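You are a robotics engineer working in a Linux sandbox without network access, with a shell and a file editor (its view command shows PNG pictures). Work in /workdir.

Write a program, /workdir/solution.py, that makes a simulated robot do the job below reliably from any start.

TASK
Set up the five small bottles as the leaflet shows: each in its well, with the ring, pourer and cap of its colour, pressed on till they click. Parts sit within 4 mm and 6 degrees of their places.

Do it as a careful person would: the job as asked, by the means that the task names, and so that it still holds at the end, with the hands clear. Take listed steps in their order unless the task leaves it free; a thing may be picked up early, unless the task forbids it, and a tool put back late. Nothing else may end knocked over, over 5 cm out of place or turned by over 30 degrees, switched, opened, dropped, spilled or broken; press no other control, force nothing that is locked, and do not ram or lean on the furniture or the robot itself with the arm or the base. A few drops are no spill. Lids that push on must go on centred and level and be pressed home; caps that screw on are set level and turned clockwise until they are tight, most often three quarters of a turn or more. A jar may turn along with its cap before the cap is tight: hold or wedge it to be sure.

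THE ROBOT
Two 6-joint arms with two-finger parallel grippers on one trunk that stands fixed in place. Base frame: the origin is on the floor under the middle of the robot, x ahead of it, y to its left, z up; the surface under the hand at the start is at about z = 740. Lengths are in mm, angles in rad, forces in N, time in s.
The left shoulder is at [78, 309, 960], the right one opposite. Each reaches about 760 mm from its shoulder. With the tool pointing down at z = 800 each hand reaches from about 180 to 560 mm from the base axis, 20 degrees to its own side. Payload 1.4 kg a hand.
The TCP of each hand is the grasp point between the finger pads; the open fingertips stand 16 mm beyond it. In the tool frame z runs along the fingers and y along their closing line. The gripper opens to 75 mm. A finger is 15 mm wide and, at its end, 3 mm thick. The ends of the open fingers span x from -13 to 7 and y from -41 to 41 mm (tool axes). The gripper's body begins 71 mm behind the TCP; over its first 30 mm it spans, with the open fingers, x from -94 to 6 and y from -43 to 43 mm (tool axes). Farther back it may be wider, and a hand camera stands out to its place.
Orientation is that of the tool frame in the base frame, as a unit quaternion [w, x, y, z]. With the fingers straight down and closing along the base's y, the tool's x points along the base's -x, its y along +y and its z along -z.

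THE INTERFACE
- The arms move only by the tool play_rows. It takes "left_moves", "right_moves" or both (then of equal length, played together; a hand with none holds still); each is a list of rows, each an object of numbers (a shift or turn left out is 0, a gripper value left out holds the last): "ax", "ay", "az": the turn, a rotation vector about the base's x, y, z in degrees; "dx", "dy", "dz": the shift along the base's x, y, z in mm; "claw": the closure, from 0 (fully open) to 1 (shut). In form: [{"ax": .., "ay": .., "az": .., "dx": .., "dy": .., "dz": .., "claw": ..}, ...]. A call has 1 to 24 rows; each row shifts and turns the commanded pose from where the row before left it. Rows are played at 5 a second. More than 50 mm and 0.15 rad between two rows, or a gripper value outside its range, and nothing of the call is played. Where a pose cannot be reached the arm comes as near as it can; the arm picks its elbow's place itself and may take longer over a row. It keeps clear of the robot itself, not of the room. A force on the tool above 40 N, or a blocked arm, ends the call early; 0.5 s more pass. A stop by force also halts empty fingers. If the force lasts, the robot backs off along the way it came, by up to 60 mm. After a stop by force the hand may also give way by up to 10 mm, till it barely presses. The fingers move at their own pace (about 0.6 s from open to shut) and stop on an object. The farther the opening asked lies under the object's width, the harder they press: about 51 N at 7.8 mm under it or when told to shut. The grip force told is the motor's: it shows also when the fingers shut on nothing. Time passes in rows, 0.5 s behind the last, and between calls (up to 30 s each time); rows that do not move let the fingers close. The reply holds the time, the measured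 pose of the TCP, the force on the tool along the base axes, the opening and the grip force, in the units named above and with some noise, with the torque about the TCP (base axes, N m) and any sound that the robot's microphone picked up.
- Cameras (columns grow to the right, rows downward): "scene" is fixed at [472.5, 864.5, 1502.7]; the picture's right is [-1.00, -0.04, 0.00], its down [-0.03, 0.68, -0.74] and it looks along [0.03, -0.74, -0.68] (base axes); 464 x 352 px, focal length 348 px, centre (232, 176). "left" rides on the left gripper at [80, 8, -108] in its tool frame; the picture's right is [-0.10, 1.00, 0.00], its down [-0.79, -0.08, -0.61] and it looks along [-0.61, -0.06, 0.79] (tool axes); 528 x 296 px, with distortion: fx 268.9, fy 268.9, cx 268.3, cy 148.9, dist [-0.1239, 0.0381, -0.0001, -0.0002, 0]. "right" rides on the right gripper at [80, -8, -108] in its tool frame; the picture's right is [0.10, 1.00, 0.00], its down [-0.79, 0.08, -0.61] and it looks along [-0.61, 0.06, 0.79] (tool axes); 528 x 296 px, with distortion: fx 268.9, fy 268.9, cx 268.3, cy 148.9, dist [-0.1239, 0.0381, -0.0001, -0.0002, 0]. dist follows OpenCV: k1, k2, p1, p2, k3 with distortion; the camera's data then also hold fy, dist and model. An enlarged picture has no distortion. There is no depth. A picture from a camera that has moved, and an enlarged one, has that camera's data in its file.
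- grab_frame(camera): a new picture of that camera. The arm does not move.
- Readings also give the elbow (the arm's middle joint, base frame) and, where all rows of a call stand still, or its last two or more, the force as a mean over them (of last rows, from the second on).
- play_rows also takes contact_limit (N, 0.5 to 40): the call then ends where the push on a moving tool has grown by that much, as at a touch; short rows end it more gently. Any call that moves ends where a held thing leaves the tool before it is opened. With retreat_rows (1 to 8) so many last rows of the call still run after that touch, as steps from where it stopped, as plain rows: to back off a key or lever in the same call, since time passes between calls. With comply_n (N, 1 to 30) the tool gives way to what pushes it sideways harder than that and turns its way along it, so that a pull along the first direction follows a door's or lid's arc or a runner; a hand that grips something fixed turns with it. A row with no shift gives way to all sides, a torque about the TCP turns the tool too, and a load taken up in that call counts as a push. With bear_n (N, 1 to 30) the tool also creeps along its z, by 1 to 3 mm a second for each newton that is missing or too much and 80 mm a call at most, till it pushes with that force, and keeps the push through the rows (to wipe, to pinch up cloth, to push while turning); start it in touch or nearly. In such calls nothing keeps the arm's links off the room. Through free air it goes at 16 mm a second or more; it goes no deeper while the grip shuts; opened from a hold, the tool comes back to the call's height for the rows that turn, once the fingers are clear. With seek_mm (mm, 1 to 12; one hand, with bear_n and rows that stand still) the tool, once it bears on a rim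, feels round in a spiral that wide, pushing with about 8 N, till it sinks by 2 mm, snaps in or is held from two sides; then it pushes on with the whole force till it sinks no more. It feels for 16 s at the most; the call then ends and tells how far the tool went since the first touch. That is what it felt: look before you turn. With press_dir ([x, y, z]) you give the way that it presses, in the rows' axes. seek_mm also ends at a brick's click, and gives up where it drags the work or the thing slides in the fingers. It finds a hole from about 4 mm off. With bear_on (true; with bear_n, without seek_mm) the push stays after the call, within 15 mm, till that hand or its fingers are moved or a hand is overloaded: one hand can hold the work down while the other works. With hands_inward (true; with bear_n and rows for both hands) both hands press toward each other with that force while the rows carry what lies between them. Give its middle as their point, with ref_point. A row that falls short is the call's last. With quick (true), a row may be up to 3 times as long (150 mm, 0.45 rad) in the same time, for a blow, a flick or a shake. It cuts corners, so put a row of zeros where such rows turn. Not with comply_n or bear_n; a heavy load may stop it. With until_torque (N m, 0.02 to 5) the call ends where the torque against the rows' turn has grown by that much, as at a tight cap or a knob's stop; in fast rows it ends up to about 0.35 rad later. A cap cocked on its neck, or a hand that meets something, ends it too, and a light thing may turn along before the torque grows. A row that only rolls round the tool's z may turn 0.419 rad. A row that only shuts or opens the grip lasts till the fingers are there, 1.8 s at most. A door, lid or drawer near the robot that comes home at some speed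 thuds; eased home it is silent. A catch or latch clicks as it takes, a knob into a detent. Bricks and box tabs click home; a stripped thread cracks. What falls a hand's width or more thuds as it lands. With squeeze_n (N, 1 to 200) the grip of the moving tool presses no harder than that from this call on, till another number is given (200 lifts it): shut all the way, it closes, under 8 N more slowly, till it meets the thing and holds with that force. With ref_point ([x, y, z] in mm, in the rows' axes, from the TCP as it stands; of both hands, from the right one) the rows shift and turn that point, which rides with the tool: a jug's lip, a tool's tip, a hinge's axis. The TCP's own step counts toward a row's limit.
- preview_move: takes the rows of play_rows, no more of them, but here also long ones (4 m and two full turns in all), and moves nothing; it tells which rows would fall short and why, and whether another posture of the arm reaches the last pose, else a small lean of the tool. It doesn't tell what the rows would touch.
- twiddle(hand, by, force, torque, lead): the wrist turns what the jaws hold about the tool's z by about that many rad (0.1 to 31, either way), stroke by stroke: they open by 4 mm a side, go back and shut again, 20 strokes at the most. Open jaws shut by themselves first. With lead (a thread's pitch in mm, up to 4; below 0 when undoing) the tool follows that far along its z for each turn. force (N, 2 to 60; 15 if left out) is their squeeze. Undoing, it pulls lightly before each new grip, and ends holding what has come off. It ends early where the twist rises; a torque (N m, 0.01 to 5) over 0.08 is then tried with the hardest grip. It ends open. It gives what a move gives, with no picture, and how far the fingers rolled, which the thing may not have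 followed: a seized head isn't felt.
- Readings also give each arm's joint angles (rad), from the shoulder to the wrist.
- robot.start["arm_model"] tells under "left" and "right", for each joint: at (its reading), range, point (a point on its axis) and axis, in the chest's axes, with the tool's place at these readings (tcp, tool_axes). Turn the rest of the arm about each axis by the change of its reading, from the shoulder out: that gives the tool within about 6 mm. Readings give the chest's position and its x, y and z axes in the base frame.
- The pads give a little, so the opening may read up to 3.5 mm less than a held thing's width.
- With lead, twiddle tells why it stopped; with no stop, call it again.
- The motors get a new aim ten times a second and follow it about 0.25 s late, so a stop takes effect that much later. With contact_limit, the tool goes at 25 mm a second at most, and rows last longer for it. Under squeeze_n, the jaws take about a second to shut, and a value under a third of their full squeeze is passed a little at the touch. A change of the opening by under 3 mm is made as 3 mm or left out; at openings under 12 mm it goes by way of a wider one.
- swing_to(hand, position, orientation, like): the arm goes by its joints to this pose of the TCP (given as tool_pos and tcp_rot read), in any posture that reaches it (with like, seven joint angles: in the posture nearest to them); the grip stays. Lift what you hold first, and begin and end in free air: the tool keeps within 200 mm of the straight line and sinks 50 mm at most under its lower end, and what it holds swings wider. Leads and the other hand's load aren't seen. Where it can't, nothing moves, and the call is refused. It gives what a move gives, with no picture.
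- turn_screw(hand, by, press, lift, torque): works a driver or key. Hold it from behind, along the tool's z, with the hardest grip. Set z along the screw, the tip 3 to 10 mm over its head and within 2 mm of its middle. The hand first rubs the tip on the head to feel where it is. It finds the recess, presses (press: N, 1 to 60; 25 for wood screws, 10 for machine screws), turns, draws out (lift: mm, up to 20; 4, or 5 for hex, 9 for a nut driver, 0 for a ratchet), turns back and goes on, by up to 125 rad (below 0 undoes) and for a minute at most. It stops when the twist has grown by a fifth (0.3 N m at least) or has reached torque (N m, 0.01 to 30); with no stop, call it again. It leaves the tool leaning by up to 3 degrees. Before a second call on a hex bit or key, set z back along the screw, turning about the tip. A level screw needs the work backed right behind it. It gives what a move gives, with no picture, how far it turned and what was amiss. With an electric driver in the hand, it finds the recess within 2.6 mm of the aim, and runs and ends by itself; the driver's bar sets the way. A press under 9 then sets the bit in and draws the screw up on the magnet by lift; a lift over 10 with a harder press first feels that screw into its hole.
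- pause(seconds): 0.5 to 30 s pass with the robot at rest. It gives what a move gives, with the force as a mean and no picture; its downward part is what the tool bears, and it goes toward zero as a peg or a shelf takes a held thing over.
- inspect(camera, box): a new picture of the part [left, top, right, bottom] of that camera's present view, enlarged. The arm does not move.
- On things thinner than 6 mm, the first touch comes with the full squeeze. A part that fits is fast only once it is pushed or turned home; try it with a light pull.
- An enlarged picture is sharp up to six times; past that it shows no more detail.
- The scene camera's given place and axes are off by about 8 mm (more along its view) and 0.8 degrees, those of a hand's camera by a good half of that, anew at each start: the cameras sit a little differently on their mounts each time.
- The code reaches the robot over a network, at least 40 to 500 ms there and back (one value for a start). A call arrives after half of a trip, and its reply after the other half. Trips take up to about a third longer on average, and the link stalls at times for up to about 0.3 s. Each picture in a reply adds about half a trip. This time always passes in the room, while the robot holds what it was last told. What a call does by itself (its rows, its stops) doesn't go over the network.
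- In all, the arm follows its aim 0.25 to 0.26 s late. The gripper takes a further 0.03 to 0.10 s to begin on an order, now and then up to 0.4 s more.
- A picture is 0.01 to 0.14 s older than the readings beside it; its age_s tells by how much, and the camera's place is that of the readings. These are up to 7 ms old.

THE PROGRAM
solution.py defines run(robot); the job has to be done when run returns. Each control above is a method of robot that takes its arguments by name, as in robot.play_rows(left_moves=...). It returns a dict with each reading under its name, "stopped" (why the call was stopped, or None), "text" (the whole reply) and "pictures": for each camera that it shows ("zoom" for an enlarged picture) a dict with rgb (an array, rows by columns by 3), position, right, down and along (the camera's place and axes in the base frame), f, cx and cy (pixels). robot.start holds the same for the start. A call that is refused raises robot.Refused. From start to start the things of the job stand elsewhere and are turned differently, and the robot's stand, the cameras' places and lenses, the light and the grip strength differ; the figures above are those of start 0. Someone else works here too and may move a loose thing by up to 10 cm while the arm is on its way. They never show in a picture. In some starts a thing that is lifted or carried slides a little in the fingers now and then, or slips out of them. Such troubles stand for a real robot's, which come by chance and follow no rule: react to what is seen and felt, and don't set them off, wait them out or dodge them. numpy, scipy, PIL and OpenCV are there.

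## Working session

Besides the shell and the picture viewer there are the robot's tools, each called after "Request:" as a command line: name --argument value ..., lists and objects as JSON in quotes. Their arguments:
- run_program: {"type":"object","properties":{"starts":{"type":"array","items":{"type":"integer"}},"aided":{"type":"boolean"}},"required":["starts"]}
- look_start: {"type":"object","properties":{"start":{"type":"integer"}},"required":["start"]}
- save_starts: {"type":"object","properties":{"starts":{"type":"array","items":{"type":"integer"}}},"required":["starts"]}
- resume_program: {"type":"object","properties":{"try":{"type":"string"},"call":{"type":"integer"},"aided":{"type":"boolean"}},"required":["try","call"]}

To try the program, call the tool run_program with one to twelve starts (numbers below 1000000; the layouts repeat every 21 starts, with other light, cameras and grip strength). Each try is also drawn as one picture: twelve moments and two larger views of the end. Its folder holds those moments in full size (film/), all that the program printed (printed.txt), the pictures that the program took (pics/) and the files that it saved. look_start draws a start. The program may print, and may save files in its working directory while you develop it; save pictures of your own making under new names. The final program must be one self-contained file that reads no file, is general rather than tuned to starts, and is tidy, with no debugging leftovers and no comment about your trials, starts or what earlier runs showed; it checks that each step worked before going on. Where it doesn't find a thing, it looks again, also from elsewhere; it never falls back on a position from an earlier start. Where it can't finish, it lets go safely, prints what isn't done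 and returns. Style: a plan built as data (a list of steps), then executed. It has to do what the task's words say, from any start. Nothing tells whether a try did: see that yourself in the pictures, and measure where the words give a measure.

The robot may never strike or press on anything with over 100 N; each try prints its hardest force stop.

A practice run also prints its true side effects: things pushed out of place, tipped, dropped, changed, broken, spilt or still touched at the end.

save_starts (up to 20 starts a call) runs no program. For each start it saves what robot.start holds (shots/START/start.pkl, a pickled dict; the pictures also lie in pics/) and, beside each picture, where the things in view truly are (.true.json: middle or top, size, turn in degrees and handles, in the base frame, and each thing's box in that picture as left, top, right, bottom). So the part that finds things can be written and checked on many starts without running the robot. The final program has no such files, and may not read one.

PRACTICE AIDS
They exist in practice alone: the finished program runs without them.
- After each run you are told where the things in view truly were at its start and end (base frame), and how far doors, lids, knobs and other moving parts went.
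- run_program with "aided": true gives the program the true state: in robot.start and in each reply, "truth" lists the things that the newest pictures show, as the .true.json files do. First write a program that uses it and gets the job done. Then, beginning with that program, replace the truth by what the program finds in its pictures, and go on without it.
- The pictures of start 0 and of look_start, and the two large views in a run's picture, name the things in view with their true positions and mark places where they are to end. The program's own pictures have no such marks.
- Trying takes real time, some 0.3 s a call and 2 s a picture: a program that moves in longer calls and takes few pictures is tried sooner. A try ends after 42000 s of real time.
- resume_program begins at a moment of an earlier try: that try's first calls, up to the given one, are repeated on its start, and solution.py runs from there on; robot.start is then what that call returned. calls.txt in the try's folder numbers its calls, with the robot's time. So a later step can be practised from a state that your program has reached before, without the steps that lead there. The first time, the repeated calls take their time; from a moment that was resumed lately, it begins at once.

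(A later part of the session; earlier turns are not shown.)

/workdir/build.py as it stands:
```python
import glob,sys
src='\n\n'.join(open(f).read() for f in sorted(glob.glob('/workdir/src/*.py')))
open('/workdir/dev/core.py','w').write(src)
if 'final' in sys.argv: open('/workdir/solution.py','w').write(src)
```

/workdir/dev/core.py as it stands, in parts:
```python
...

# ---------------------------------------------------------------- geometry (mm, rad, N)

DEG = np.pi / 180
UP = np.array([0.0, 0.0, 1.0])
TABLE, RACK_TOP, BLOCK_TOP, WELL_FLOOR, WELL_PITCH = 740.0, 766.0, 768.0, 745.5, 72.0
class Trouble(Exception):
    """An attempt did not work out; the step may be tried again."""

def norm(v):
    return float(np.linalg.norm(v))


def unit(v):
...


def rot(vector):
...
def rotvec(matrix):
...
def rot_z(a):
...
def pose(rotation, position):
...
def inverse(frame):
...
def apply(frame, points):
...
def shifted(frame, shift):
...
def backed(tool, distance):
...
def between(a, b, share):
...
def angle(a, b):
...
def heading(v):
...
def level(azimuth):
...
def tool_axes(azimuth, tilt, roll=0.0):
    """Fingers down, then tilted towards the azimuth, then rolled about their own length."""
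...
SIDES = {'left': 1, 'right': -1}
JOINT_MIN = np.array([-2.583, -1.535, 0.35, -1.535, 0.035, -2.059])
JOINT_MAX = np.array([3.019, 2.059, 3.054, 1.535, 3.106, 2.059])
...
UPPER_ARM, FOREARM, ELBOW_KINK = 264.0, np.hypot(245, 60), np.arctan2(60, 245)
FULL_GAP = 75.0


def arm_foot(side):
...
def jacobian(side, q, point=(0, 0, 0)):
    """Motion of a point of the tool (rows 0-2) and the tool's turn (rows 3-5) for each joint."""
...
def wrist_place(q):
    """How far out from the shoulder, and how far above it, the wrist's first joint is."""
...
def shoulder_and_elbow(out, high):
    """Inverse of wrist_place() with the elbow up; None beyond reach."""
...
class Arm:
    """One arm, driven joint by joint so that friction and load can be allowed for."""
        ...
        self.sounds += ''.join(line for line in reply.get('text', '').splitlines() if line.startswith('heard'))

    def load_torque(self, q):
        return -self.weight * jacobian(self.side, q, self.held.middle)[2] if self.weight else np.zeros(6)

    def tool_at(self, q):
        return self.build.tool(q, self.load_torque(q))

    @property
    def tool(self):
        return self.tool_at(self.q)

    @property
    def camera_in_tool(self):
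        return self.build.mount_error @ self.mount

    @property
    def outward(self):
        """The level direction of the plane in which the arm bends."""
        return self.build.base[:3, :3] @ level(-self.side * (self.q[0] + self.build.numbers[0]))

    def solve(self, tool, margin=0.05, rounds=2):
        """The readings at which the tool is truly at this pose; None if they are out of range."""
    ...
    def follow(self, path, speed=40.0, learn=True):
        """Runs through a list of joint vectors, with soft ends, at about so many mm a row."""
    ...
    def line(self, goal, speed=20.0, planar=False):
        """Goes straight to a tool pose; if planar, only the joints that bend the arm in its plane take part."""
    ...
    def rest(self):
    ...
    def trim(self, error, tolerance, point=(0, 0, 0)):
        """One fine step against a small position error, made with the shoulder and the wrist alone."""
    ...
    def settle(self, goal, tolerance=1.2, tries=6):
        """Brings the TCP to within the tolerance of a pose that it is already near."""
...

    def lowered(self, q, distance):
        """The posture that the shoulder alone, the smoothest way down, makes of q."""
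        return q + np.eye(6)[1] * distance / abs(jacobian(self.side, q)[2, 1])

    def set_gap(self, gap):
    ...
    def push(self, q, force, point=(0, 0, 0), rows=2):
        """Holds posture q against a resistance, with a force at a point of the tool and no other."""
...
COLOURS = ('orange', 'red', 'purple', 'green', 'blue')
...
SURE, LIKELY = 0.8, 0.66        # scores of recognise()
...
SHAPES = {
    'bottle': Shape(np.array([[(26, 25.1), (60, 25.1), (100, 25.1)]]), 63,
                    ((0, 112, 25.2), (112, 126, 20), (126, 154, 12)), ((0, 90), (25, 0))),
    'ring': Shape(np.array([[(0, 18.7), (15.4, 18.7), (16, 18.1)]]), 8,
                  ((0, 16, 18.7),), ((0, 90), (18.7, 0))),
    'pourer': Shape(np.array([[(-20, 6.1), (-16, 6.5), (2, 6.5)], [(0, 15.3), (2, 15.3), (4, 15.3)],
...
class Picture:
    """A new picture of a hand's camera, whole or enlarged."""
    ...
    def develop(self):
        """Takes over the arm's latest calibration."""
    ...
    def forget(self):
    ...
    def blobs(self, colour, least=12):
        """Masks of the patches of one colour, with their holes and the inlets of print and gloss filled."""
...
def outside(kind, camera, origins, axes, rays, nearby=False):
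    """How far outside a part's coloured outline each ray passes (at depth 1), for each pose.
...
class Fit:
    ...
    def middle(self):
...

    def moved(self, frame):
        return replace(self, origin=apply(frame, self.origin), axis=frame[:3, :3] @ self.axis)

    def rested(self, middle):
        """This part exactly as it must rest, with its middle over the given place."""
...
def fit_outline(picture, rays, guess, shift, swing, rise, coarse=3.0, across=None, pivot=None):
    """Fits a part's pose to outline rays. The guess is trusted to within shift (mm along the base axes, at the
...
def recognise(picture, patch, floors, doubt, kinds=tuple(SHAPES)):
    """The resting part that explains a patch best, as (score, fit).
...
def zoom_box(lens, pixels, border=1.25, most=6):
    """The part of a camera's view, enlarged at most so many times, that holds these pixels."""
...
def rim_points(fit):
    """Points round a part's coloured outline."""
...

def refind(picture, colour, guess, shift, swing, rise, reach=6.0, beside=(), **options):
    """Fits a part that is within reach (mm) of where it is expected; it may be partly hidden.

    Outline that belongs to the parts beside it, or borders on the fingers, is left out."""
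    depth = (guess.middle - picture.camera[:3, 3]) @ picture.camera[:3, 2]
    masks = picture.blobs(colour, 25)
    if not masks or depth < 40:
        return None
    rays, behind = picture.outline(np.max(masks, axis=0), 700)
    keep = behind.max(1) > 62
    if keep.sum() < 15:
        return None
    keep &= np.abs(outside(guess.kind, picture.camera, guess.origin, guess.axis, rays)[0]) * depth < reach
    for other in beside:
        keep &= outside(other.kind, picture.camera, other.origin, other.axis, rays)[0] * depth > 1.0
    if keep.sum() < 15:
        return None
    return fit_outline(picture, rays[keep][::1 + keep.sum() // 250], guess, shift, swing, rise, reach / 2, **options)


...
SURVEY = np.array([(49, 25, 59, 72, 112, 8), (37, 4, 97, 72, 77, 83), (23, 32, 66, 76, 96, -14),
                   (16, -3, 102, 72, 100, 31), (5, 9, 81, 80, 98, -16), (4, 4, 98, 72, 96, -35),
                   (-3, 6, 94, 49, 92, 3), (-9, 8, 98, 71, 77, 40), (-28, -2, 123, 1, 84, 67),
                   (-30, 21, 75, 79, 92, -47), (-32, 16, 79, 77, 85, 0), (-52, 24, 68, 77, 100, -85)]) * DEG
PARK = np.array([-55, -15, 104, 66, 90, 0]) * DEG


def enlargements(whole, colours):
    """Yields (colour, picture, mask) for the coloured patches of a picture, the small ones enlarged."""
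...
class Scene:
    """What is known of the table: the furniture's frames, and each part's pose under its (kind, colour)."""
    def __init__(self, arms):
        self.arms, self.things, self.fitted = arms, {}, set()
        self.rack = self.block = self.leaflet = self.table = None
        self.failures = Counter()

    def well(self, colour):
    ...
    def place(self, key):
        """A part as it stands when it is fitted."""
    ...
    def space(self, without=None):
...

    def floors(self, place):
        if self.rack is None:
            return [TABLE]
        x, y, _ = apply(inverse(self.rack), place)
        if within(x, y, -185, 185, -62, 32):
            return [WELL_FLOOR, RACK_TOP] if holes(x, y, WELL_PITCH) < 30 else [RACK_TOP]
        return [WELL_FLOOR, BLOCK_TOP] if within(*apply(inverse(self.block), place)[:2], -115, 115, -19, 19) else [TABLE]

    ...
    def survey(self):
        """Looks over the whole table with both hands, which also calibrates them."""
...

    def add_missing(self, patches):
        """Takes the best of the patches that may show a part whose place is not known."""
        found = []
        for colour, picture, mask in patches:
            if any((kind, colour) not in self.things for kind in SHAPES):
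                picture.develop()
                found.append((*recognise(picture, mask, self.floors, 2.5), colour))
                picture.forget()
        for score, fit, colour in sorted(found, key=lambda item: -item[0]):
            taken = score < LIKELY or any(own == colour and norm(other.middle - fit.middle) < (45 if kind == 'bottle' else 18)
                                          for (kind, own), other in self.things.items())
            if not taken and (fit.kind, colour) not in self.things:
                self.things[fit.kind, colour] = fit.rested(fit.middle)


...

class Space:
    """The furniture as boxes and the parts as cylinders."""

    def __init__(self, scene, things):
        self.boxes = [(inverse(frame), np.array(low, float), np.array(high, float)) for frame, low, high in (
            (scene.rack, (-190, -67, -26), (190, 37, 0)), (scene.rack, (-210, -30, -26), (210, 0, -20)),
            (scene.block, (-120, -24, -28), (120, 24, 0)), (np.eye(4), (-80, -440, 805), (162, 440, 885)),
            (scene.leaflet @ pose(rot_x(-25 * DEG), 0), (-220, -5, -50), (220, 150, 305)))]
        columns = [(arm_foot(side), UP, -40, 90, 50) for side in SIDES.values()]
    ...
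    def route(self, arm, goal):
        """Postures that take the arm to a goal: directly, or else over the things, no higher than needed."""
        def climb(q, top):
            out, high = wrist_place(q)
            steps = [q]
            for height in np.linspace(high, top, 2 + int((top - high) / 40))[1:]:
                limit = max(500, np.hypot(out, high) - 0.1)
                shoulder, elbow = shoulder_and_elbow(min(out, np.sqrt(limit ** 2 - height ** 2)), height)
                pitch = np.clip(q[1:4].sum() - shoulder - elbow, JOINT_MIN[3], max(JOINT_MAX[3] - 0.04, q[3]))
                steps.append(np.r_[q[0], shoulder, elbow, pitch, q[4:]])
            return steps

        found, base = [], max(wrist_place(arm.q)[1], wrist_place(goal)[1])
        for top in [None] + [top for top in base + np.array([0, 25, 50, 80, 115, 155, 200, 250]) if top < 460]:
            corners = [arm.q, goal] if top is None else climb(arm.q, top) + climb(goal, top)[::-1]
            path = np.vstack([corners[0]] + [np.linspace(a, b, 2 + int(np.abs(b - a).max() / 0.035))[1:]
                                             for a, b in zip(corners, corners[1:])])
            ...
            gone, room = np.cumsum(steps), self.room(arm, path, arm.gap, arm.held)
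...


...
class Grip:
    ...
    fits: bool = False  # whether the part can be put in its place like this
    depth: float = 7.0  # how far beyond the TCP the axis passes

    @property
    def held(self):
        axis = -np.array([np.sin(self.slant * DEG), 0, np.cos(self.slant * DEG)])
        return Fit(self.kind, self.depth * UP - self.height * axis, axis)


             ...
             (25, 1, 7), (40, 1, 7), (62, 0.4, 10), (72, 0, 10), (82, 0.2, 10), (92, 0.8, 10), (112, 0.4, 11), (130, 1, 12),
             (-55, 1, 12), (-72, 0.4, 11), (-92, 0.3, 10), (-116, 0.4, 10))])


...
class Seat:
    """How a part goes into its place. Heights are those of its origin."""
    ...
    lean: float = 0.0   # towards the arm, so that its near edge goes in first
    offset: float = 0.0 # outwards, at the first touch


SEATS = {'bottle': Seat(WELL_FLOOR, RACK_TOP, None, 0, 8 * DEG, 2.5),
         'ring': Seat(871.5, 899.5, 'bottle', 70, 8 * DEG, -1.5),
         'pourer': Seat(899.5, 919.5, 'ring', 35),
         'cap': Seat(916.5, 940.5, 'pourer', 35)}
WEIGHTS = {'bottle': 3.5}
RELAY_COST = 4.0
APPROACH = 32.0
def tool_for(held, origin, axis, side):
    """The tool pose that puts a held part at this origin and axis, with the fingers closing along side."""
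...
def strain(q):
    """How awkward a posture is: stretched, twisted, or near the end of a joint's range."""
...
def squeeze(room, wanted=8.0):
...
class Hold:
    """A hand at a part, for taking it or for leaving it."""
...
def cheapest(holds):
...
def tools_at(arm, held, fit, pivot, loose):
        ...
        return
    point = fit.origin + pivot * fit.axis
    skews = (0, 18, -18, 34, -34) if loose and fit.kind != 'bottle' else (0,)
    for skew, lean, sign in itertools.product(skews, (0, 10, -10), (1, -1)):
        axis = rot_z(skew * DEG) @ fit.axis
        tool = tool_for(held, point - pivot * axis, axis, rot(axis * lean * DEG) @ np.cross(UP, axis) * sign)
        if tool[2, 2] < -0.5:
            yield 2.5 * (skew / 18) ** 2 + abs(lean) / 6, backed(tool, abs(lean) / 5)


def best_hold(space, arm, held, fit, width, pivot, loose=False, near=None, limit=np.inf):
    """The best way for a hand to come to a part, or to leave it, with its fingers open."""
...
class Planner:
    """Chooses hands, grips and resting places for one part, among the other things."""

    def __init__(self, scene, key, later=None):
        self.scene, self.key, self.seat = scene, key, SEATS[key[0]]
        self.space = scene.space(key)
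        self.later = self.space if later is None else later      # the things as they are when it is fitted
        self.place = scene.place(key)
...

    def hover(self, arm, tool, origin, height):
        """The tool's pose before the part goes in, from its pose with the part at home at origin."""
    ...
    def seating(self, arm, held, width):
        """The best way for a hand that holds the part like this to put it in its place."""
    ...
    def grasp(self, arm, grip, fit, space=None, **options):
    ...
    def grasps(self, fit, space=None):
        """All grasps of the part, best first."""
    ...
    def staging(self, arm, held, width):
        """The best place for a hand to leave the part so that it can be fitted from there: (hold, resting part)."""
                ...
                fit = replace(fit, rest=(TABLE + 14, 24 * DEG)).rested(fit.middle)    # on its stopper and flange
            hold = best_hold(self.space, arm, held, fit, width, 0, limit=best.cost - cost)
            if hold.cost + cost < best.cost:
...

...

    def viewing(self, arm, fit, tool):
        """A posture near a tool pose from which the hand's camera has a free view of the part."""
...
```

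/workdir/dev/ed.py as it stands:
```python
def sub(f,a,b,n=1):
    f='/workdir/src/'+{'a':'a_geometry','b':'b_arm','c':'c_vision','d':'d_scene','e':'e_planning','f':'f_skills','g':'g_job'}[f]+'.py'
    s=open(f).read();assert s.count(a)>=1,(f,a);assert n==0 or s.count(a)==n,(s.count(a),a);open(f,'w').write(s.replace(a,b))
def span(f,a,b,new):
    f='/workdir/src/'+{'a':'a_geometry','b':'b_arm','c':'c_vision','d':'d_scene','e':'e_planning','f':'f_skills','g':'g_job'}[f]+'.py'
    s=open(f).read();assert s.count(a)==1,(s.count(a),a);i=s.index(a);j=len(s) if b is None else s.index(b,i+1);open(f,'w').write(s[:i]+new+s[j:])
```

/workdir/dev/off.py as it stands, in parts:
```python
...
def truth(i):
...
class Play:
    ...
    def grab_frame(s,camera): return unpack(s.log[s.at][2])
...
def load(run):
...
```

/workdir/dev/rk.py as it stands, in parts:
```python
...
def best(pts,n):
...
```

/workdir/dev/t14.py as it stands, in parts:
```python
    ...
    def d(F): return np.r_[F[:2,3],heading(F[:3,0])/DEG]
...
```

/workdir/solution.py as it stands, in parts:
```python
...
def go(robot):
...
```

```bash
cd /workdir
python3 - <<'E'
import sys;sys.path.insert(0,'dev')
from ed import *
# --- endwise grips, climb at module level, pressing
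sub('e','''    depth: float = 7.0  # how far beyond the TCP the axis passes

    @property
    def held(self):
        axis = -np.array([np.sin(self.slant * DEG), 0, np.cos(self.slant * DEG)])
''','''    depth: float = 7.0  # how far beyond the TCP the axis passes
    endwise: int = 0    # 1 or -1 if the pads bear on its ends instead

    @property
    def held(self):
        axis = np.array([0.0, self.endwise, 0] if self.endwise else [-np.sin(self.slant * DEG), 0, -np.cos(self.slant * DEG)])
''')
sub('e',"(-92, 0.3, 10), (-116, 0.4, 10))])","(-92, 0.3, 10), (-116, 0.4, 10))]\n         + [Grip('cap', 0, 15.5, 31, 0.8, depth=11, endwise=way) for way in (1, -1)])")
sub('e','''    point = fit.origin + pivot * fit.axis
    skews''','''    point = fit.origin + pivot * fit.axis
    if abs(held.axis[1]) > 0.7:
        for skew, tilt in itertools.product((0, 9, -9, 18, -18) if loose else (0,), (-20, 0, 15, 28, 38, 44, 49)):
            turn = tool_axes(heading(fit.axis) + skew * DEG - np.sign(held.axis[1]) * np.pi / 2, tilt * DEG)
            yield 2.5 * (skew / 18) ** 2, pose(turn, point - turn @ (held.origin + pivot * held.axis))
        return
    skews''')
span('e','        def climb(q, top):','        found, base = []','')
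sub('e','class Space:','''def climb(q, top):
    """Postures that raise the wrist straight up to a height above the shoulder, drawing in where it must."""
    out, high = wrist_place(q)
    limit, steps = max(500, np.hypot(out, high) - 0.1), [q]
    for height in np.linspace(high, top, 2 + int((top - high) / 40))[1:]:
        shoulder, elbow = shoulder_and_elbow(min(out, np.sqrt(limit ** 2 - height ** 2)), height)
        pitch = np.clip(q[1:4].sum() - shoulder - elbow, JOINT_MIN[3], max(JOINT_MAX[3] - 0.04, q[3]))
        steps.append(np.r_[q[0], shoulder, elbow, pitch, q[4:]])
    return steps


class Space:''')
sub('e','''    def viewing(self''','''    def pressing(self, fit):
        """The best hold from above for pressing the part home, with the force that the wrist allows there."""
        holds = []
        for arm, slant, turn in itertools.product(self.scene.arms, range(14, 54, 2), np.array([0, 20, -20]) * DEG):
            sine, cosine = np.sin(slant * DEG), np.cos(slant * DEG)
            grip = Grip(fit.kind, slant, self.seat.clear + 6 * cosine + 7 * sine, self.seat.width, depth=10)
            azimuth = heading(fit.origin - arm_foot(arm.side)) + turn
            tool = tool_for(grip.held, fit.origin, UP, level(azimuth + np.pi / 2))
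            postures = [arm.solve(frame, 0.04) for frame in (tool, shifted(tool, 5 * UP - APPROACH * level(azimuth)))]
            if all(q is not None for q in postures):
                lever = np.abs(jacobian(arm.side, postures[0], (0, 0, grip.depth))[2, 3:]).max()
                cost = max(lever - 75, 0) / 15 + strain(postures[0]) + 0.7 * (np.abs(arm.q - PARK).max() < 0.2) \\
                    + self.scene.failures[self.key, arm, 'press']
                if cost < cheapest(holds).cost:
                    room = self.space.room(arm, postures, grip.width + 16).min()
                    holds.append(Hold(cost + squeeze(room, 5), arm, tool, grip.width + 16, grip))
        return cheapest(holds)

    def viewing(self''')
sub('e','''    offset: float = 0.0 # outwards, at the first touch
''','''    offset: float = 0.0 # outwards, at the first touch
    width: float = 0.0  # where it is gripped to be pressed home, if it has to be
    clear: float = 0.0  # how high above its origin the fingertips then end
''')
sub('e',"'pourer': Seat(899.5, 919.5, 'ring', 35),","'pourer': Seat(899.5, 919.5, 'ring', 35, width=21.6, clear=7),")
sub('e',"'cap': Seat(916.5, 940.5, 'pourer', 35)}","'cap': Seat(916.5, 940.5, 'pourer', 35, width=16.8, clear=12)}")
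sub('e','''        self.later = self.space if later is None else later      # the things as they are when it is fitted''','''        self.later = scene.outlook(key) if early else self.space''')
sub('e',"def __init__(self, scene, key, later=None):","def __init__(self, scene, key, early=False):")
sub('e',"hold = best_hold(self.space, arm, held, fit, width, 0, limit=best.cost - cost)","hold = best_hold(self.space, arm, held, fit, width, SHAPES[fit.kind].middle, limit=best.cost - cost)")
sub('d','''    def floors(self, place):''','''    def outlook(self, key):
        """The room that there will be when a part's turn has come."""
        kinds = list(SHAPES)
        turn = kinds.index(key[0])
        return Space(self, [self.place(other) for other in itertools.product(kinds[:turn + 1], COLOURS) if other != key]
                     + [fit for (kind, _), fit in self.things.items() if kinds.index(kind) > turn])

    def floors(self, place):''')
span('d','    def add_missing(self',None,'''    def claimed(self, key, fit):
        """Whether another known part of the same colour is where this one seems to be."""
        return any(colour == key[1] and kind != key[0] and norm(other.middle - fit.middle) < (40 if kind == 'bottle' else 15)
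                   for (kind, colour), other in self.things.items())

    def add_missing(self, patches):
        """Takes the best of the patches that may show a part whose place is not known."""
        found = []
        for colour, picture, mask in patches:
            if any((kind, colour) not in self.things for kind in SHAPES):
                picture.develop()
                found.append((*recognise(picture, mask, self.floors, 2.5), colour))
                picture.forget()
        for score, fit, colour in sorted(found, key=lambda item: -item[0]):
            if score > LIKELY and (fit.kind, colour) not in self.things and not self.claimed((fit.kind, colour), fit):
                self.things[fit.kind, colour] = fit.rested(fit.middle)

    def beside(self, key):
        return [fit for (kind, colour), fit in self.things.items() if colour == key[1] and kind != key[0]]

    def measure(self, arm, key):
        """A close look at a loose part where it was last seen; None if it is not there."""
        (kind, colour), guess = key, self.things[key]
        picture = close_up(arm, [guess], 1.3 if kind == 'bottle' else 1.9)
        found = [recognise(picture, mask, self.floors, 1.5, (kind,)) for mask in picture.blobs(colour, 150)]
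        score, fit = max((item for item in found if item[0] > LIKELY and not self.claimed(key, item[1])),
                         key=lambda item: item[0], default=(0.0, None))
        if score < SURE:
            swing = 0.01 if abs(guess.axis[2]) > 0.9 else 0.15
            partly = refind(picture, colour, fit or guess, (4, 4, 1.5), swing, 0.01, 6, self.beside(key))
            if partly and partly.convincing:
                fit = replace(partly, rest=(fit or guess).rest)
        return fit and fit.rested(fit.middle)

    def watch_bottles(self, arm):
        """Notes the loose bottles in view that are not where they were."""
        loose = [colour for colour in COLOURS if ('bottle', colour) not in self.fitted]
        picture = Picture(arm) if loose else None
        for colour in loose:
            for mask in picture.blobs(colour, 300):
                score, fit = recognise(picture, mask, self.floors, 2.5, ('bottle',))
                known = self.things.get(('bottle', colour))
                if score > SURE and (known is None or norm(known.middle - fit.middle) > 12):
                    self.things['bottle', colour] = fit.rested(fit.middle)
''')
sub('c','''    def moved(self, frame):''','''    @property
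    def convincing(self):
        return self.misfit < 0.5 and self.covered > (70 if self.kind == 'bottle' else 32)

    def moved(self, frame):''')
sub('c','''def refind(''','''def close_up(arm, fits, border=1.5):
    pixels = arm.lens.pixels(arm.tool @ arm.camera_in_tool, np.vstack([rim_points(fit) for fit in fits]))
    return Picture(arm, zoom_box(arm.lens, np.clip(pixels, 0, arm.lens.size), border))


def refind(''')
span('c','    keep = behind.max(1) > 62','# ----------------','''    own = behind.max(1) > 62
    for other in beside if len(rays) else ():
        if (other.middle - picture.camera[:3, 3]) @ picture.camera[:3, 2] > 70:
            own &= outside(other.kind, picture.camera, other.origin, other.axis, rays)[0] * depth > 1.0
    rays, fit = rays[own], None
    for _ in range(3 if len(rays) >= 15 else 0):
        near = rays[np.abs(outside(guess.kind, picture.camera, guess.origin, guess.axis, rays)[0]) * depth < reach]
        if len(near) < 15:
            break
        fit = fit_outline(picture, near[::1 + len(near) // 250], guess, shift, swing, rise, reach / 2, **options)
        if norm(fit.middle - guess.middle) < 0.4 * reach:
            break
        guess = fit
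    return fit


''')
sub('b','''    def lowered(self''','''    def align(self, goal, point, tolerance):
        """Brings a point of the tool onto the way along which the shoulder would lower it through its goal."""
        for _ in range(8):
            error = apply(goal, point) - apply(self.tool, point)
            way = unit(jacobian(self.side, self.q, point)[:3, 1])
            along = error @ way
            if norm(error - along * way) < tolerance and abs(along) < 4:
                return
            self.trim(error - 0.7 * along * way * (abs(along) < 4), tolerance, point)

    def lowered(self''')
E
cat > src/f_skills.py <<'E'
# ---------------------------------------------------------------- handling the parts

# Where to try again, outwards and to the left, when a part has not gone in.
OFFSETS = ((0, 0), (0, 0), (2, 0), (-2, 0), (0, 2), (0, -2))
WRIST_TORQUE = 3300.0       # N mm


class Worker:
    def __init__(self, robot):
        self.robot = robot
        self.arms = [Arm(robot, name) for name in SIDES]
        self.scene = Scene(self.arms)
        self.carried = None     # (arm, key, grip)
        self.clicked = set()

    # ---- getting about

    def travel(self, arm, goal):
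        """Brings an arm to a posture, with the other one parked."""
        if goal is None:
            raise Trouble(f'the {arm.name} arm does not reach there')
        for other in self.arms:
            if other is not arm and not other.parked:
                other.follow(self.scene.space().route(other, PARK), 45)
        arm.follow(self.scene.space().route(arm, goal), 30 if arm.weight else 45)

    def lift(self, arm, height):
        arm.follow(climb(arm.q, wrist_place(arm.q)[1] + height)[1:], 15)

    def face(self, planner, arm, fit, tool):
        self.travel(arm, planner.viewing(arm, fit, tool))
        arm.set_gap(FULL_GAP)

    # ---- finding

    def search(self, key, near=None):
        """Looks for a part from one place after another, beginning with those that show where it last was."""
        scene = self.scene

        def distance(view):
            camera = view[0].tool_at(view[1]) @ view[0].camera_in_tool
            return 0 if near is None else angle(near - camera[:3, 3], rot(-0.3 * camera[:3, 0]) @ camera[:3, 2]) \
                + norm(near - camera[:3, 3]) / 500

        for change in np.array([(0, 0, 0, 0, 0, 0), (8, 14, -16, -8, 0, 0)]) * DEG:
            for arm, q in sorted(itertools.product(self.arms, SURVEY + change), key=distance):
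                if scene.space().room(arm, [q], FULL_GAP)[0] > 12:
                    self.travel(arm, q)
                    arm.set_gap(FULL_GAP)
                    scene.add_missing(enlargements(Picture(arm), key[1:]))
                    if key in scene.things:
                        return
        raise Trouble('it is nowhere to be seen')

    def look(self, planner, arm, tool):
        """Measures a loose part from close by, once it has come to rest."""
        scene, key = self.scene, planner.key
        self.face(planner, arm, scene.things[key], tool)
        for _ in range(6):
            fit, last = scene.measure(arm, key), scene.things.pop(key)
            if fit is None:
                scene.last_seen[key] = last.middle
                scene.add_missing(enlargements(Picture(arm), key[1:]))
                raise Moved('it is not where it was')
            scene.things[key] = fit
            if norm(fit.middle - last.middle) < (4 if _ == 0 else 0.8):
                break
            self.robot.pause(seconds=0.7)
        scene.watch_bottles(arm)
        return fit

    def check_held(self, picture=None, beside=(), slack=1.0):
        """Makes sure that the part is still in the fingers, and measures how it sits there."""
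        arm, (_, colour), grip = self.carried
        if not self.holding():
            raise Trouble('it has slipped out of the fingers')
        guess = arm.held.moved(arm.tool)
        fit = refind(picture or close_up(arm, [guess]), colour, guess, 2.5, 0.01, 0.05 * slack, 7, beside,
                     across=arm.tool[:3, 1], pivot=grip.height)
        if fit and fit.convincing:
            arm.held = fit.moved(inverse(arm.tool))

    def holding(self):
        arm, _, grip = self.carried
        return arm.gap > 0.55 * grip.width

    # ---- taking and leaving

    def reach(self, arm, tool, start):
        """Takes the open fingers from a pose in free air to a part."""
        self.travel(arm, arm.solve(start, 0.0))
        near = between(tool, start, 0.35)
        arm.line(near, 12)
        arm.settle(near, 1.5, 4)
        arm.line(tool, 6)
        arm.settle(tool, 1.3, 3)

    def pick(self, planner, planned, loose):
        arm, key, grip = planned.arm, planner.key, planned.grip
        fit = self.look(planner, arm, planned.tool)
        hold = planner.grasp(arm, grip, fit, self.scene.space(key), loose=loose, near=planned.tool)
        if hold.cost > planned.cost + 2:
            raise Moved('it lies differently now')
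        self.scene.failures[key, arm, grip] += 1
        arm.set_gap(hold.gap)
        self.reach(arm, hold.tool, backed(hold.tool, APPROACH))
        arm.set_gap(0)
        if not (0.55 * grip.width < arm.gap < grip.width + 14 if loose else abs(arm.gap + 0.4 - grip.width) < 2.5):
            arm.set_gap(hold.gap)
            arm.line(backed(arm.tool, APPROACH))
            raise Trouble('the fingers did not close on it as they should')
        arm.held = grip.held.moved(inverse(arm.tool) @ hold.tool)
        if not grip.endwise:
            arm.held = Fit(key[0], arm.held.origin * (1, 0, 1), unit(arm.held.axis * (1, 0, 1)))
        self.carried = arm, key, grip
        del self.scene.things[key]
        if not loose:
            self.check_held(slack=0.2 if abs(fit.axis[2]) > 0.9 else 0.6)
        arm.weight = WEIGHTS.get(key[0], 0.0)
        self.lift(arm, 32)
        if not self.holding():
            raise Trouble('it has slipped out of the fingers')

    def release(self, gap, resting):
        arm, key, _ = self.carried
        arm.set_gap(gap)
        arm.held, arm.weight, self.carried = None, 0.0, None
        self.scene.things[key] = resting
        arm.line(backed(arm.tool, APPROACH))

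    def put_down(self, planner):
        """Leaves the carried part on the table where it can best be taken from."""
        arm, _, grip = self.carried
        hold, resting = planner.staging(arm, arm.held, grip.width)
        if not hold:
            raise Trouble('there is no room to put it down')
        self.travel(arm, arm.solve(shifted(hold.tool, 25 * UP), 0.0))
        if not grip.endwise:
            arm.rest()
            self.check_held()
            hold.tool = tool_for(arm.held, resting.origin, resting.axis, hold.tool[:3, 1])
        arm.line(shifted(hold.tool, 7 * UP), 8)
        arm.line(hold.tool, 4)
        arm.weight = 0.0
        arm.line(shifted(hold.tool, -2 * UP), 4, planar=True)
        self.release(hold.gap, resting)

    # ---- fitting

    def sight(self, planner, origin):
        """Measures the carried part and its guide in one picture; gives where the part has to go."""
        arm, (_, colour), _ = self.carried
        held, below = arm.held.moved(arm.tool), (planner.seat.guide, colour)
        if planner.seat.guide is None:
            self.check_held()
            return origin
        guess = Fit(below[0], np.r_[origin[:2], SEATS[below[0]].height], UP)
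        picture = close_up(arm, [held, guess], 1.2)
        fit = refind(picture, colour, guess, (3, 3, 1), 0.008, 0.008, 6, self.scene.beside(below) + [held])
        if not (fit and fit.convincing):
            raise Trouble(f'the {below[0]} is not in sight')
        self.check_held(picture, self.scene.beside(below) + [fit])
        return np.r_[fit.middle[:2], origin[2]]

    def line_up(self, planner, origin, offset):
        """Brings the carried part to just above its place; gives that place as it is seen from here."""
        arm, seat = self.carried[0], planner.seat
        outward, across = arm.outward, np.cross(UP, arm.outward)

        def above():
            aim = origin + offset[0] * outward + offset[1] * across
            touch = arm.solve(planner.hover(arm, tool_for(arm.held, aim, UP, arm.tool[:3, 1]), aim, 0), 0.0)
            if touch is None:
                raise Trouble('it is held too awkwardly')
            return arm.tool_at(arm.lowered(touch, -8 - 25 * np.sin(seat.lean)))

        for _ in range(3):
            arm.rest()
            origin = self.sight(planner, origin)
            back = shifted(above(), -seat.stand_off * outward)
            if abs((apply(back, arm.held.origin) - apply(arm.tool, arm.held.origin)) @ across) < 4:
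                break
            arm.line(back, 10)
        arm.line(above(), 12, planar=True)
        entry = arm.held.origin + min(SHAPES[arm.held.kind].solid)[0] * arm.held.axis
        arm.align(above(), entry, 0.8)
        if seat.guide and not seat.lean:
            origin = self.sight(planner, origin)
            arm.align(above(), entry, 0.8)
        return origin + offset[0] * outward

    def lower_in(self, planner, origin):
        """Lowers the carried part into its place and lets it bear there; False if it stays high."""
        arm, seat = self.carried[0], planner.seat
        home = tool_for(arm.held, origin, UP, arm.tool[:3, 1])

        def height():
            return apply(arm.tool, arm.held.origin)[2]

        arm.follow([arm.lowered(arm.q, height() - seat.mouth + 10)], 4, learn=False)
        if seat.lean:
            arm.line(shifted(planner.hover(arm, home, origin, -14), -1.3 * seat.offset * arm.outward), 4, planar=True)
            if height() > seat.mouth - 7:
                return False
            arm.line(shifted(home, 6 * UP), 8, planar=True)
        weight, arm.weight = arm.weight, 0.0
        arm.line(shifted(home, -3 * UP), 5, planar=True)
        if height() < seat.mouth - 7 and not weight:
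            for force in (4, 8):
                arm.push(arm.q, -force * UP, arm.held.origin)
            arm.push(arm.q, 0 * UP)
        if height() < seat.height + 6:
            return True
        arm.weight = weight
        return False

    def put_in(self, planner):
        arm, key, grip = self.carried
        origin, seat = planner.place.origin, planner.seat
        hold = planner.seating(arm, arm.held, grip.width)
        if not hold:
            raise Trouble('it cannot be put in as it is held')
        start = shifted(planner.hover(arm, hold.tool, origin, 12), -seat.stand_off * level(heading(origin - arm_foot(arm.side))))
        self.travel(arm, arm.solve(start, 0.0))
        arm.sounds = ''
        for offset in OFFSETS:
            if self.lower_in(planner, self.line_up(planner, origin, offset)):
                break
            print(f'{named(key)} did not go in; lining it up again')
            self.lift(arm, seat.mouth + 14 - apply(arm.tool, arm.held.origin)[2])
            arm.line(start, 15)
        else:
            raise Trouble('it does not go in')
        if 'snap' in arm.sounds:
            self.clicked.add(key)
        self.scene.fitted.add(key)
        self.release(hold.gap, replace(planner.place, origin=np.r_[apply(arm.tool, arm.held.origin)[:2], seat.height]))
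        return hold

    def inspect(self, planner, arm, tool):
        """Makes sure that a part stands upright in its place, and gives it as seen."""
        scene, key = self.scene, planner.key
        guess = scene.things[key]
        for turn in (0, 20, -20):
            self.face(planner, arm, guess, pose(rot_z(turn * DEG) @ tool[:3, :3], tool[:3, 3]))
            fit = refind(close_up(arm, [guess]), key[1], guess, (3, 3, 2), 0.03, 0.03, 7, scene.beside(key))
            if fit and fit.convincing and angle(fit.axis, UP) < 6 * DEG and norm(fit.origin - planner.place.origin) < 7:
                scene.things[key] = Fit(key[0], np.r_[fit.middle[:2], guess.origin[2]], UP)
                return fit
        scene.fitted.discard(key)
        scene.last_seen[key] = scene.things.pop(key).middle
        raise Trouble('it is not in its place')

    def press(self, planner):
        """Takes a part that sits on its bottle from above and presses until it clicks."""
        key, scene = planner.key, self.scene
        hold = planner.pressing(scene.things[key])
        if not hold:
            raise Trouble('no hand can get above it')
        arm = hold.arm
        scene.failures[key, arm, 'press'] += 1
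        seen = self.inspect(planner, arm, hold.tool)
        tool = shifted(hold.tool, np.r_[seen.middle[:2], planner.seat.height + 2] - apply(hold.tool, hold.grip.held.origin))
        start = shifted(tool, 3 * UP - APPROACH * level(heading(tool[:3, 2])))
        arm.set_gap(hold.gap)
        self.reach(arm, tool, start)
        arm.sounds = ''
        arm.set_gap(0)
        try:
            if abs(arm.gap + 0.4 - hold.grip.width) > 2.5:
                raise Trouble('the fingers did not close on it as they should')
            point, way = (0, 0, hold.grip.depth), 0.03 * arm.outward - UP
            most = min(WRIST_TORQUE / np.abs(way @ jacobian(arm.side, arm.q, point)[:3, 3:]).max(), 35)
            for force in np.linspace(8, most, 8):
                arm.push(arm.q, force * way, point)
                if 'snap' in arm.sounds:
                    self.clicked.add(key)
                    break
        finally:
            arm.push(arm.q, 0 * UP)
            arm.set_gap(hold.gap)
            arm.line(start)
        if key not in self.clicked:
            raise Trouble('it did not click')

    # ---- whole steps

    def fetch(self, key, relays):
        """Takes a part, and gives the planner if it is held for fitting; None if it was only moved."""
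        scene = self.scene
        if key not in scene.things:
            self.search(key, scene.last_seen.get(key))
        planner, fit = Planner(scene, key), scene.things[key]
        direct, price = planner.direct(fit), RELAY_COST * (1 + relays)
        relay = planner.relay(fit, direct.cost - price) if direct.cost > price else Hold(np.inf)
        if not direct and not relay:
            raise Blocked('no hand can take it')
        if direct.cost < relay.cost + price:
            self.pick(planner, direct, False)
            return planner
        self.pick(planner, relay, True)
        self.put_down(planner)

    def fit(self, key):
        """Puts one part in its place and, if it clicks there, presses it home."""
        relays = 0
        while key not in self.scene.fitted:
            planner = self.fetch(key, relays)
            relays += 1
            if planner:
                hold = self.put_in(planner)
                if key in self.clicked or not planner.seat.width:
                    self.inspect(planner, hold.arm, hold.tool)
            elif relays > 3:
                raise Trouble('it comes to lie no better')
        if SEATS[key[0]].width and key not in self.clicked:
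            self.press(Planner(self.scene, key))

    def in_the_way(self, key):
        """Whether a part lies in a well, or where the bottles will shut the hands out."""
        planner, fit = Planner(self.scene, key, early=True), self.scene.things[key]
        if planner.later.distance(fit.middle[None])[0] < 12 and fit.origin[2] > TABLE + 20:
            return True
        now, later = (cheapest(planner.grasps(fit, space)).cost for space in (Space(self.scene, []), planner.later))
        return later > now + 3

    def move_aside(self, key):
        if key not in self.scene.things:
            self.search(key, self.scene.last_seen.get(key))
        planner = Planner(self.scene, key, early=True)
        relay = planner.relay(self.scene.things[key])
        if not relay:
            raise Blocked('no hand can take it')
        self.pick(planner, relay, True)
        self.put_down(planner)

    def let_go(self):
        """After a trouble: leaves what is still held on the table, and frees the hand."""
        if self.carried is None:
            return
        arm, key, _ = self.carried
        arm.rest()
        for _ in range(2):
            try:
                if self.holding():
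                    arm.weight = WEIGHTS.get(key[0], 0.0)
                    self.lift(arm, 35)
                    return self.put_down(Planner(self.scene, key))
            except Trouble as trouble:
                print(f'{named(key)}: {trouble}')
                if self.carried is None:
                    return
        self.scene.last_seen[key] = np.r_[arm.tool[:2, 3], TABLE]
        arm.held, arm.weight, self.carried = None, 0.0, None
        arm.set_gap(arm.gap + 20)
        self.lift(arm, 30)
E
cat > src/g_job.py <<'E'
# ---------------------------------------------------------------- the job

TRIES = 5


@dataclass(frozen=True)
class Step:
    stage: int      # steps of one stage may be taken in any order
    action: str
    key: tuple


def named(key):
    return f'the {key[1]} {key[0]}'


def make_plan(worker):
    """The leaflet's stages: bottles, rings, pourers, caps. Parts that the bottles would shut in are moved first."""
    aside = [key for key in worker.scene.things if key[0] != 'bottle' and worker.in_the_way(key)]
    return [Step(0, 'move_aside', key) for key in aside] \
        + [Step(stage, 'fit', (kind, colour)) for stage, kind in enumerate(SHAPES) for colour in COLOURS]


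def carry_out(worker, step):
    """Tries a step until it works; False if it has to wait or be given up."""
    kinds, (kind, colour) = list(SHAPES), step.key
    if step.action == 'fit' and not all(worker.finished((below, colour)) for below in kinds[:kinds.index(kind)]):
        return False
    for _ in range(TRIES):
        try:
            getattr(worker, step.action)(step.key)
            return True
        except Trouble as trouble:
            print(f'{named(step.key)}: {trouble}')
            worker.let_go()
            if isinstance(trouble, Blocked):
                break
    return False


def execute(worker, plan):
    for _, steps in itertools.groupby(plan, key=lambda step: step.stage):
        waiting = list(steps)
        for _ in range(3):
            waiting = [step for step in waiting if not carry_out(worker, step)]


def run(robot):
    worker = Worker(robot)
    try:
        worker.scene.survey()
        execute(worker, make_plan(worker))
        worker.withdraw()
    except (Trouble, robot.Refused) as trouble:
        print(f'Stopped: {trouble}')
    undone = [named(key) for key in itertools.product(SHAPES, COLOURS) if not worker.finished(key)]
    print('Not done: ' + ', '.join(undone) if undone else 'All five bottles are set up.')
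E
python3 - <<'E'
import sys;sys.path.insert(0,'dev')
from ed import *
sub('a','''def norm(v):''','''class Moved(Trouble):
    """A part is not where it was thought to be."""


class Blocked(Trouble):
    """A step cannot be taken while the other things lie as they do."""


def norm(v):''')
sub('d',"        self.failures = Counter()\n","        self.failures, self.last_seen = Counter(), {}\n")
sub('d',"PARK = np.array([-55, -15, 104, 66, 90, 0]) * DEG\n","")
sub('b',"FULL_GAP = 75.0\n","PARK = np.array([-55, -15, 104, 66, 90, 0]) * DEG\nFULL_GAP = 75.0\n")
sub('b','''    @property
    def camera_in_tool''','''    @property
    def parked(self):
        return np.abs(self.q - PARK).max() < 0.2

    @property
    def camera_in_tool''')
sub('e',"0.7 * (np.abs(arm.q - PARK).max() < 0.2)","0.7 * arm.parked")
sub('f','''    def in_the_way(self''','''    def finished(self, key):
        return key in self.scene.fitted and (key in self.clicked or not SEATS[key[0]].width)

    def withdraw(self):
        self.travel(self.arms[0], PARK)

    def in_the_way(self''')
E
python3 build.py; (python3 dev/t14.py 0 1 5 7 & python3 dev/t14.py 10 12 14 17; wait) >/dev/null
cat > dev/t16.py <<'E'
# offline planning test
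from off import *
def desc(h): return 'none' if not h else '%s %4d%s c%.1f gap%.0f'%(h.arm.name[0].upper(),h.grip.slant,'e' if h.grip.endwise else '',h.cost,h.gap)
for i in map(int,sys.argv[1:]):
    S=pickle.load(open(f'/tmp/scene{i}.pkl','rb'));S.failures=Counter();t0=time.time()
    Wk=Worker.__new__(Worker);Wk.scene=S;plan=make_plan(Wk);print('==',i,'%.1fs'%(time.time()-t0));bad=[];PR=[]
    for st in plan:
        k=st.key
        if k in S.things:
            f=S.things[k];t0=time.time();aside=st.action!='fit';P=Planner(S,k,aside);d=Hold(np.inf) if aside else P.direct(f);r=None
            if d.cost>RELAY_COST: r=P.relay(f)
            h=d if r is None or d.cost<r.cost+RELAY_COST else r;t1=time.time();extra=''
            if h:
                a=h.arm;a.gap=75
                try:
                    q=P.viewing(a,f,h.tool);a.q=PARK.copy();p=S.space().route(a,q);extra='view %.0f'%(np.abs(q-a.solve(h.tool)).max()/DEG)
                except Trouble as e: extra=str(e)
            if aside or h.cost>2.5 or 'view' not in extra: print(st.action[:4],'%-7s %-7s'%k,'r',[int(norm((f.origin-arm_foot(s))[:2])) for s in(1,-1)],'rack',apply(inverse(S.rack),f.middle)[:2].round(),'az %4.0f'%(heading(f.axis)/DEG),'| direct',desc(d),'| relay',desc(r) if r is not None else '-',extra,'%.1f+%.1fs'%(t1-t0,time.time()-t1))
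            if aside:
                if h: S.things[k]=P.staging(h.arm,h.grip.held,h.grip.width)[1]
                continue
            if SEATS[k[0]].width: PR.append(desc(P.pressing(P.place))[:-6])
        S.things[k]=S.place(k);S.fitted.add(k)
    print('press',PR[5:])
E
(python3 dev/t16.py 0 1 5 7 >/tmp/a & python3 dev/t16.py 10 12 14 17 >/tmp/b; wait); cat /tmp/a /tmp/b
```

```text
== 0 4.6s
fit ring    red     r [744, 1013] rack [-355.  120.] az  165 | direct none | relay none  0.2+0.0s
fit cap     orange  r [669, 915] rack [-285.   74.] az   65 | direct none | relay L    0e c2.8 gap49 view 26 0.4+0.0s
press ['L   32 c2.1', 'L   30 c1.8', 'L   32 c2.1', 'L   36 c2.8', 'R   30 c1.0']
== 1 4.6s
fit cap     green   r [632, 966] rack [-307.    2.] az  149 | direct none | relay L    0e c2.8 gap49 view 18 0.4+0.0s
press ['L   30 c1.9', 'L   28 c1.2', 'L   28 c1.1', 'L   28 c1.3', 'L   30 c2.1']
== 5 4.6s
move cap     orange  r [595, 847] rack [-124.   73.] az -113 | direct none | relay L    0e c1.5 gap49 view 47 0.4+0.0s
fit pourer  orange  r [610, 428] rack [355.  10.] az  -68 | direct none | relay R  108 c3.6 gap40 view 15 1.0+0.0s
fit pourer  red     r [636, 334] rack [458. -39.] az  144 | direct R   90 c3.7 gap40 | relay - view 20 0.1+0.0s
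fit pourer  purple  r [337, 455] rack [ 166. -196.] az -142 | direct L   90 c3.3 gap40 | relay - view 18 0.1+0.0s
fit cap     green   r [692, 1047] rack [-365.   66.] az  148 | direct none | relay L    0e c5.6 gap49 view 42 0.5+0.0s
press ['L   28 c0.8', 'L   26 c0.7', 'L   24 c0.7', 'L   24 c0.7', 'L   26 c0.7']
== 7 5.0s
fit cap     green   r [516, 945] rack [-349.  -70.] az  -45 | direct L   82 c2.7 gap35 | relay - view 12 0.1+0.0s
press ['L   22 c0.7', 'L   18 c0.7', 'L   18 c0.7', 'L   20 c0.7', 'L   24 c0.7']
== 10 4.9s
move cap     green   r [594, 913] rack [-190.   96.] az  -74 | direct none | relay L    0e c1.5 gap49 view 15 0.5+0.0s
move cap     purple  r [544, 849] rack [-132.   53.] az -121 | direct none | relay L    0e c3.7 gap49 view 19 0.6+0.0s
move pourer  purple  r [450, 743] rack [-63. -14.] az  -94 | direct none | relay L   40 c12.7 gap40 view 15 0.4+0.0s
fit pourer  red     r [553, 551] rack [217.  73.] az   -8 | direct none | relay L  128 c3.7 gap33 view 18 0.6+0.1s
fit cap     blue    r [214, 505] rack [ 135. -255.] az -113 | direct L   92 c5.0 gap35 | relay L    0e c1.2 gap49 view 18 1.2+0.0s
press ['L   24 c0.7', 'L   16 c0.7', 'L   24 c0.7', 'L   24 c0.7', 'L   24 c0.7']
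== 12 5.4s
fit pourer  purple  r [548, 149] rack [ 317. -238.] az  -53 | direct R   90 c3.1 gap33 | relay - view 22 0.1+0.0s
fit pourer  green   r [744, 383] rack [359.  28.] az   10 | direct R   90 c3.3 gap40 | relay - view 34 0.1+0.0s
press ['L   22 c0.7', 'L   24 c0.8', 'L   24 c1.2', 'R   22 c0.7', 'R   14 c0.7']
== 14 5.0s
move pourer  orange  r [479, 589] rack [-11. -14.] az  120 | direct none | relay R   40 c2.3 gap40 view 17 0.8+0.0s
fit pourer  purple  r [365, 388] rack [ 122. -192.] az -127 | direct L   81 c3.9 gap40 | relay - view 16 0.1+0.0s
fit pourer  blue    r [299, 518] rack [ -16. -197.] az  149 | direct R   90 c4.2 gap40 | relay L -108 c1.2 gap34 view 15 0.6+0.0s
press ['L   22 c0.7', 'L   22 c0.7', 'L   22 c0.7', 'L   26 c0.7', 'R   18 c0.7']
== 17 5.0s
fit cap     purple  r [584, 793] rack [-206.   33.] az -175 | direct none | relay L    0e c6.3 gap38 view 16 0.5+0.0s
press ['L   26 c1.0', 'L   26 c1.0', 'L   28 c1.5', 'R   28 c1.3', 'R   22 c0.7']
```

```bash
cd /workdir; cat > dev/tr.py <<'E'
"""dev harness: tracing, checkpoints, resume"""
import sys;sys.path.insert(0,'/workdir/dev')
import core,pickle,time,traceback,os,builtins
from core import *
np.set_printoptions(precision=1,suppress=True,linewidth=200)
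NAMES=dict(zip(('vodka','schnapps','puree','cordial','syrup'),COLOURS))
def key_of(n):
    w=n.split();return (w[-1],NAMES.get(w[1]) if w[-1]=='bottle' else w[0])
class Proxy:
    def __init__(s,r,n=0): s.r=r;s.start=r.start;s.Refused=r.Refused;s.n=n;s.t=0;s.truth={};s.pics=0
    def __getattr__(s,name):
        def call(**k):
            r=getattr(s.r,name)(**k);s.n+=1;s.t=r.get('time_s',s.t);s.last=r
            if r.get('truth') is not None: s.truth={key_of(t['name']):t for t in r['truth'] if len(t['name'].split())>1}
            extra=[l for l in r['text'].split('\n') if l.strip() and not l.startswith(('left_','right_','chest','time_s','left joints','right joints'))]
            if extra and name in('play_rows','swing_to','pause'): log('   >>',' | '.join(extra)[:260])
            return r
        return call
R=None;LOG=None;T0=time.time()
def log(*a): print('%4d %5.0f'%(R.n,R.t),*a,file=LOG,flush=True)
def say(*a): builtins.print('[%d]'%R.n,*a);log('!!',*a)
core.print=say
def wrap(cls,name,before=None,after=None):
    f=getattr(cls,name)
    def g(*a,**k):
        if before: before(*a,**k)
        r=f(*a,**k)
        if after: after(r,*a,**k)
        return r
    setattr(cls,name,g)
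def fd(f): return 'None' if f is None else '%s %s ax %s mis %.2f cov %.0f'%(f.kind,f.origin,(f.axis*100).round().astype(int),f.misfit,f.covered)
def hd(h): return '%s %s%s c%.1f gap%.0f'%(h.arm.name,h.grip and h.grip.slant,'e' if h.grip and h.grip.endwise else '',h.cost,h.gap) if h else 'none'
def tc(k): return np.array(R.truth[k]['centre']) if k in R.truth else None
wrap(Worker,'pick',lambda w,p,h,l:log('pick',p.key,hd(h),'relay' if l else ''),lambda r,w,p,h,l:log(' picked gap',h.arm.gap,fd(h.arm.held)))
wrap(Scene,'measure',None,lambda r,s,a,k:log(' measure',fd(r),'was',s.things[k].origin))
wrap(Worker,'reach',None,lambda r,w,a,t,s:log(' reached err',t[:3,3]-a.tool[:3,3],'turn %.1f'%(norm(rotvec(t[:3,:3]@a.tool[:3,:3].T))/DEG)))
wrap(Worker,'put_down',lambda w,p:log('put_down'),lambda r,w,p:log(' left at',fd(w.scene.things[p.key])))
wrap(Worker,'put_in',lambda w,p:log('put_in'))
wrap(Worker,'press',lambda w,p:log('press'))
wrap(Worker,'search',lambda w,k,n=None:log('search',k,n),lambda r,w,k,n=None:log(' found',fd(w.scene.things[k])))
wrap(Worker,'inspect',None,lambda r,w,p,a,t:log(' inspect',a.name,fd(r),'off',r.origin-p.place.origin))
wrap(Worker,'sight',None,lambda r,w,p,o:log(' sight',r-o,'held',fd(w.carried[0].held)))
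_refind=core.refind
def refind(picture,colour,guess,*a,**k):
    f=_refind(picture,colour,guess,*a,**k)
    log('    refind',guess.kind,'None' if f is None else 'd %s tilt %.1f mis %.2f cov %.0f'%(f.middle-guess.middle,angle(f.axis,guess.axis)/DEG,f.misfit,f.covered))
    if KEEP: pickle.dump((picture.raw,picture.lens,picture.camera,picture.arm.gains,colour,guess,a,k,f),open('rf_%04d_%s.pkl'%(R.n,guess.kind),'wb'))
    return f
core.refind=refind;KEEP=True
def pre_lower(w,p,o):
    a,k,g=w.carried;h=a.held.moved(a.tool);s=''
    if R.truth:
        R.grab_frame(camera='scene');c=tc(k);b=tc(('bottle',k[1]))
        mid={'bottle':77,'ring':8,'pourer':10.5,'cap':15.5}[k[0]]
        if c is not None and b is not None and k[0]!='bottle': s='true rel %s est %s'%(c-b-(0,0,h.origin[2]+mid-822.5),(h.origin+mid*h.axis-o)*(1,1,0))
    log(' hover',h.origin-o,'lean %.1f'%(angle(h.axis,UP)/DEG),s)
wrap(Worker,'lower_in',pre_lower,lambda r,w,p,o:log(' lowered',r,apply(w.carried[0].tool,w.carried[0].held.origin)-o))
wrap(Arm,'push',None,lambda r,a,q,f,*x:norm(f)>9 and log('   push %.0f'%norm(f),a.tool[:3,3]))
def save(w,name,*more):
    rb=w.robot;w.robot=None
    for a in w.arms: a.robot=None
    pickle.dump((R.n,w,*more),open(name,'wb'));w.robot=rb
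    for a in w.arms: a.robot=rb
_co=core.carry_out;PLAN=[]
def carry_out(w,st):
    if st in PLAN: save(w,'ck_%04d.pkl'%R.n,PLAN)
    log('=====',st.action,st.key,'real %.0f'%(time.time()-T0));r=_co(w,st)
    if r: PLAN.remove(st)
    return r
core.carry_out=carry_out
_mp=core.make_plan
def make_plan(w):
    p=_mp(w);PLAN[:]=[s for s in p if ONLY(s)];log('rack',w.scene.rack[:2,3],heading(w.scene.rack[:3,0])/DEG,'lost',[(k,c) for k in SHAPES for c in COLOURS if (k,c) not in w.scene.things]);return list(PLAN)
core.make_plan=make_plan
ONLY=lambda s:True
def run(robot,resume=None):
    global R,LOG
    LOG=open('trace.txt','w');R=Proxy(robot)
    try:
        if resume is None: return core.run(R)
        R.n,w,plan=pickle.load(open(resume,'rb'));w.robot=R
        for a in w.arms: a.robot=R
        PLAN[:]=[s for s in plan if ONLY(s)];execute(w,list(PLAN));w.withdraw()
    except Exception: builtins.print(traceback.format_exc()[-1200:]);log(traceback.format_exc())
    finally: builtins.print('calls',R.n,'sim %.0f real %.0f cpu %.0f'%(R.t,time.time()-T0,time.process_time()))
E
cat > solution.py <<'E'
import sys;sys.path.insert(0,'/workdir/dev')
import tr
run=tr.run
E
python3 -c "import solution"
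```

```text
(no output)
```

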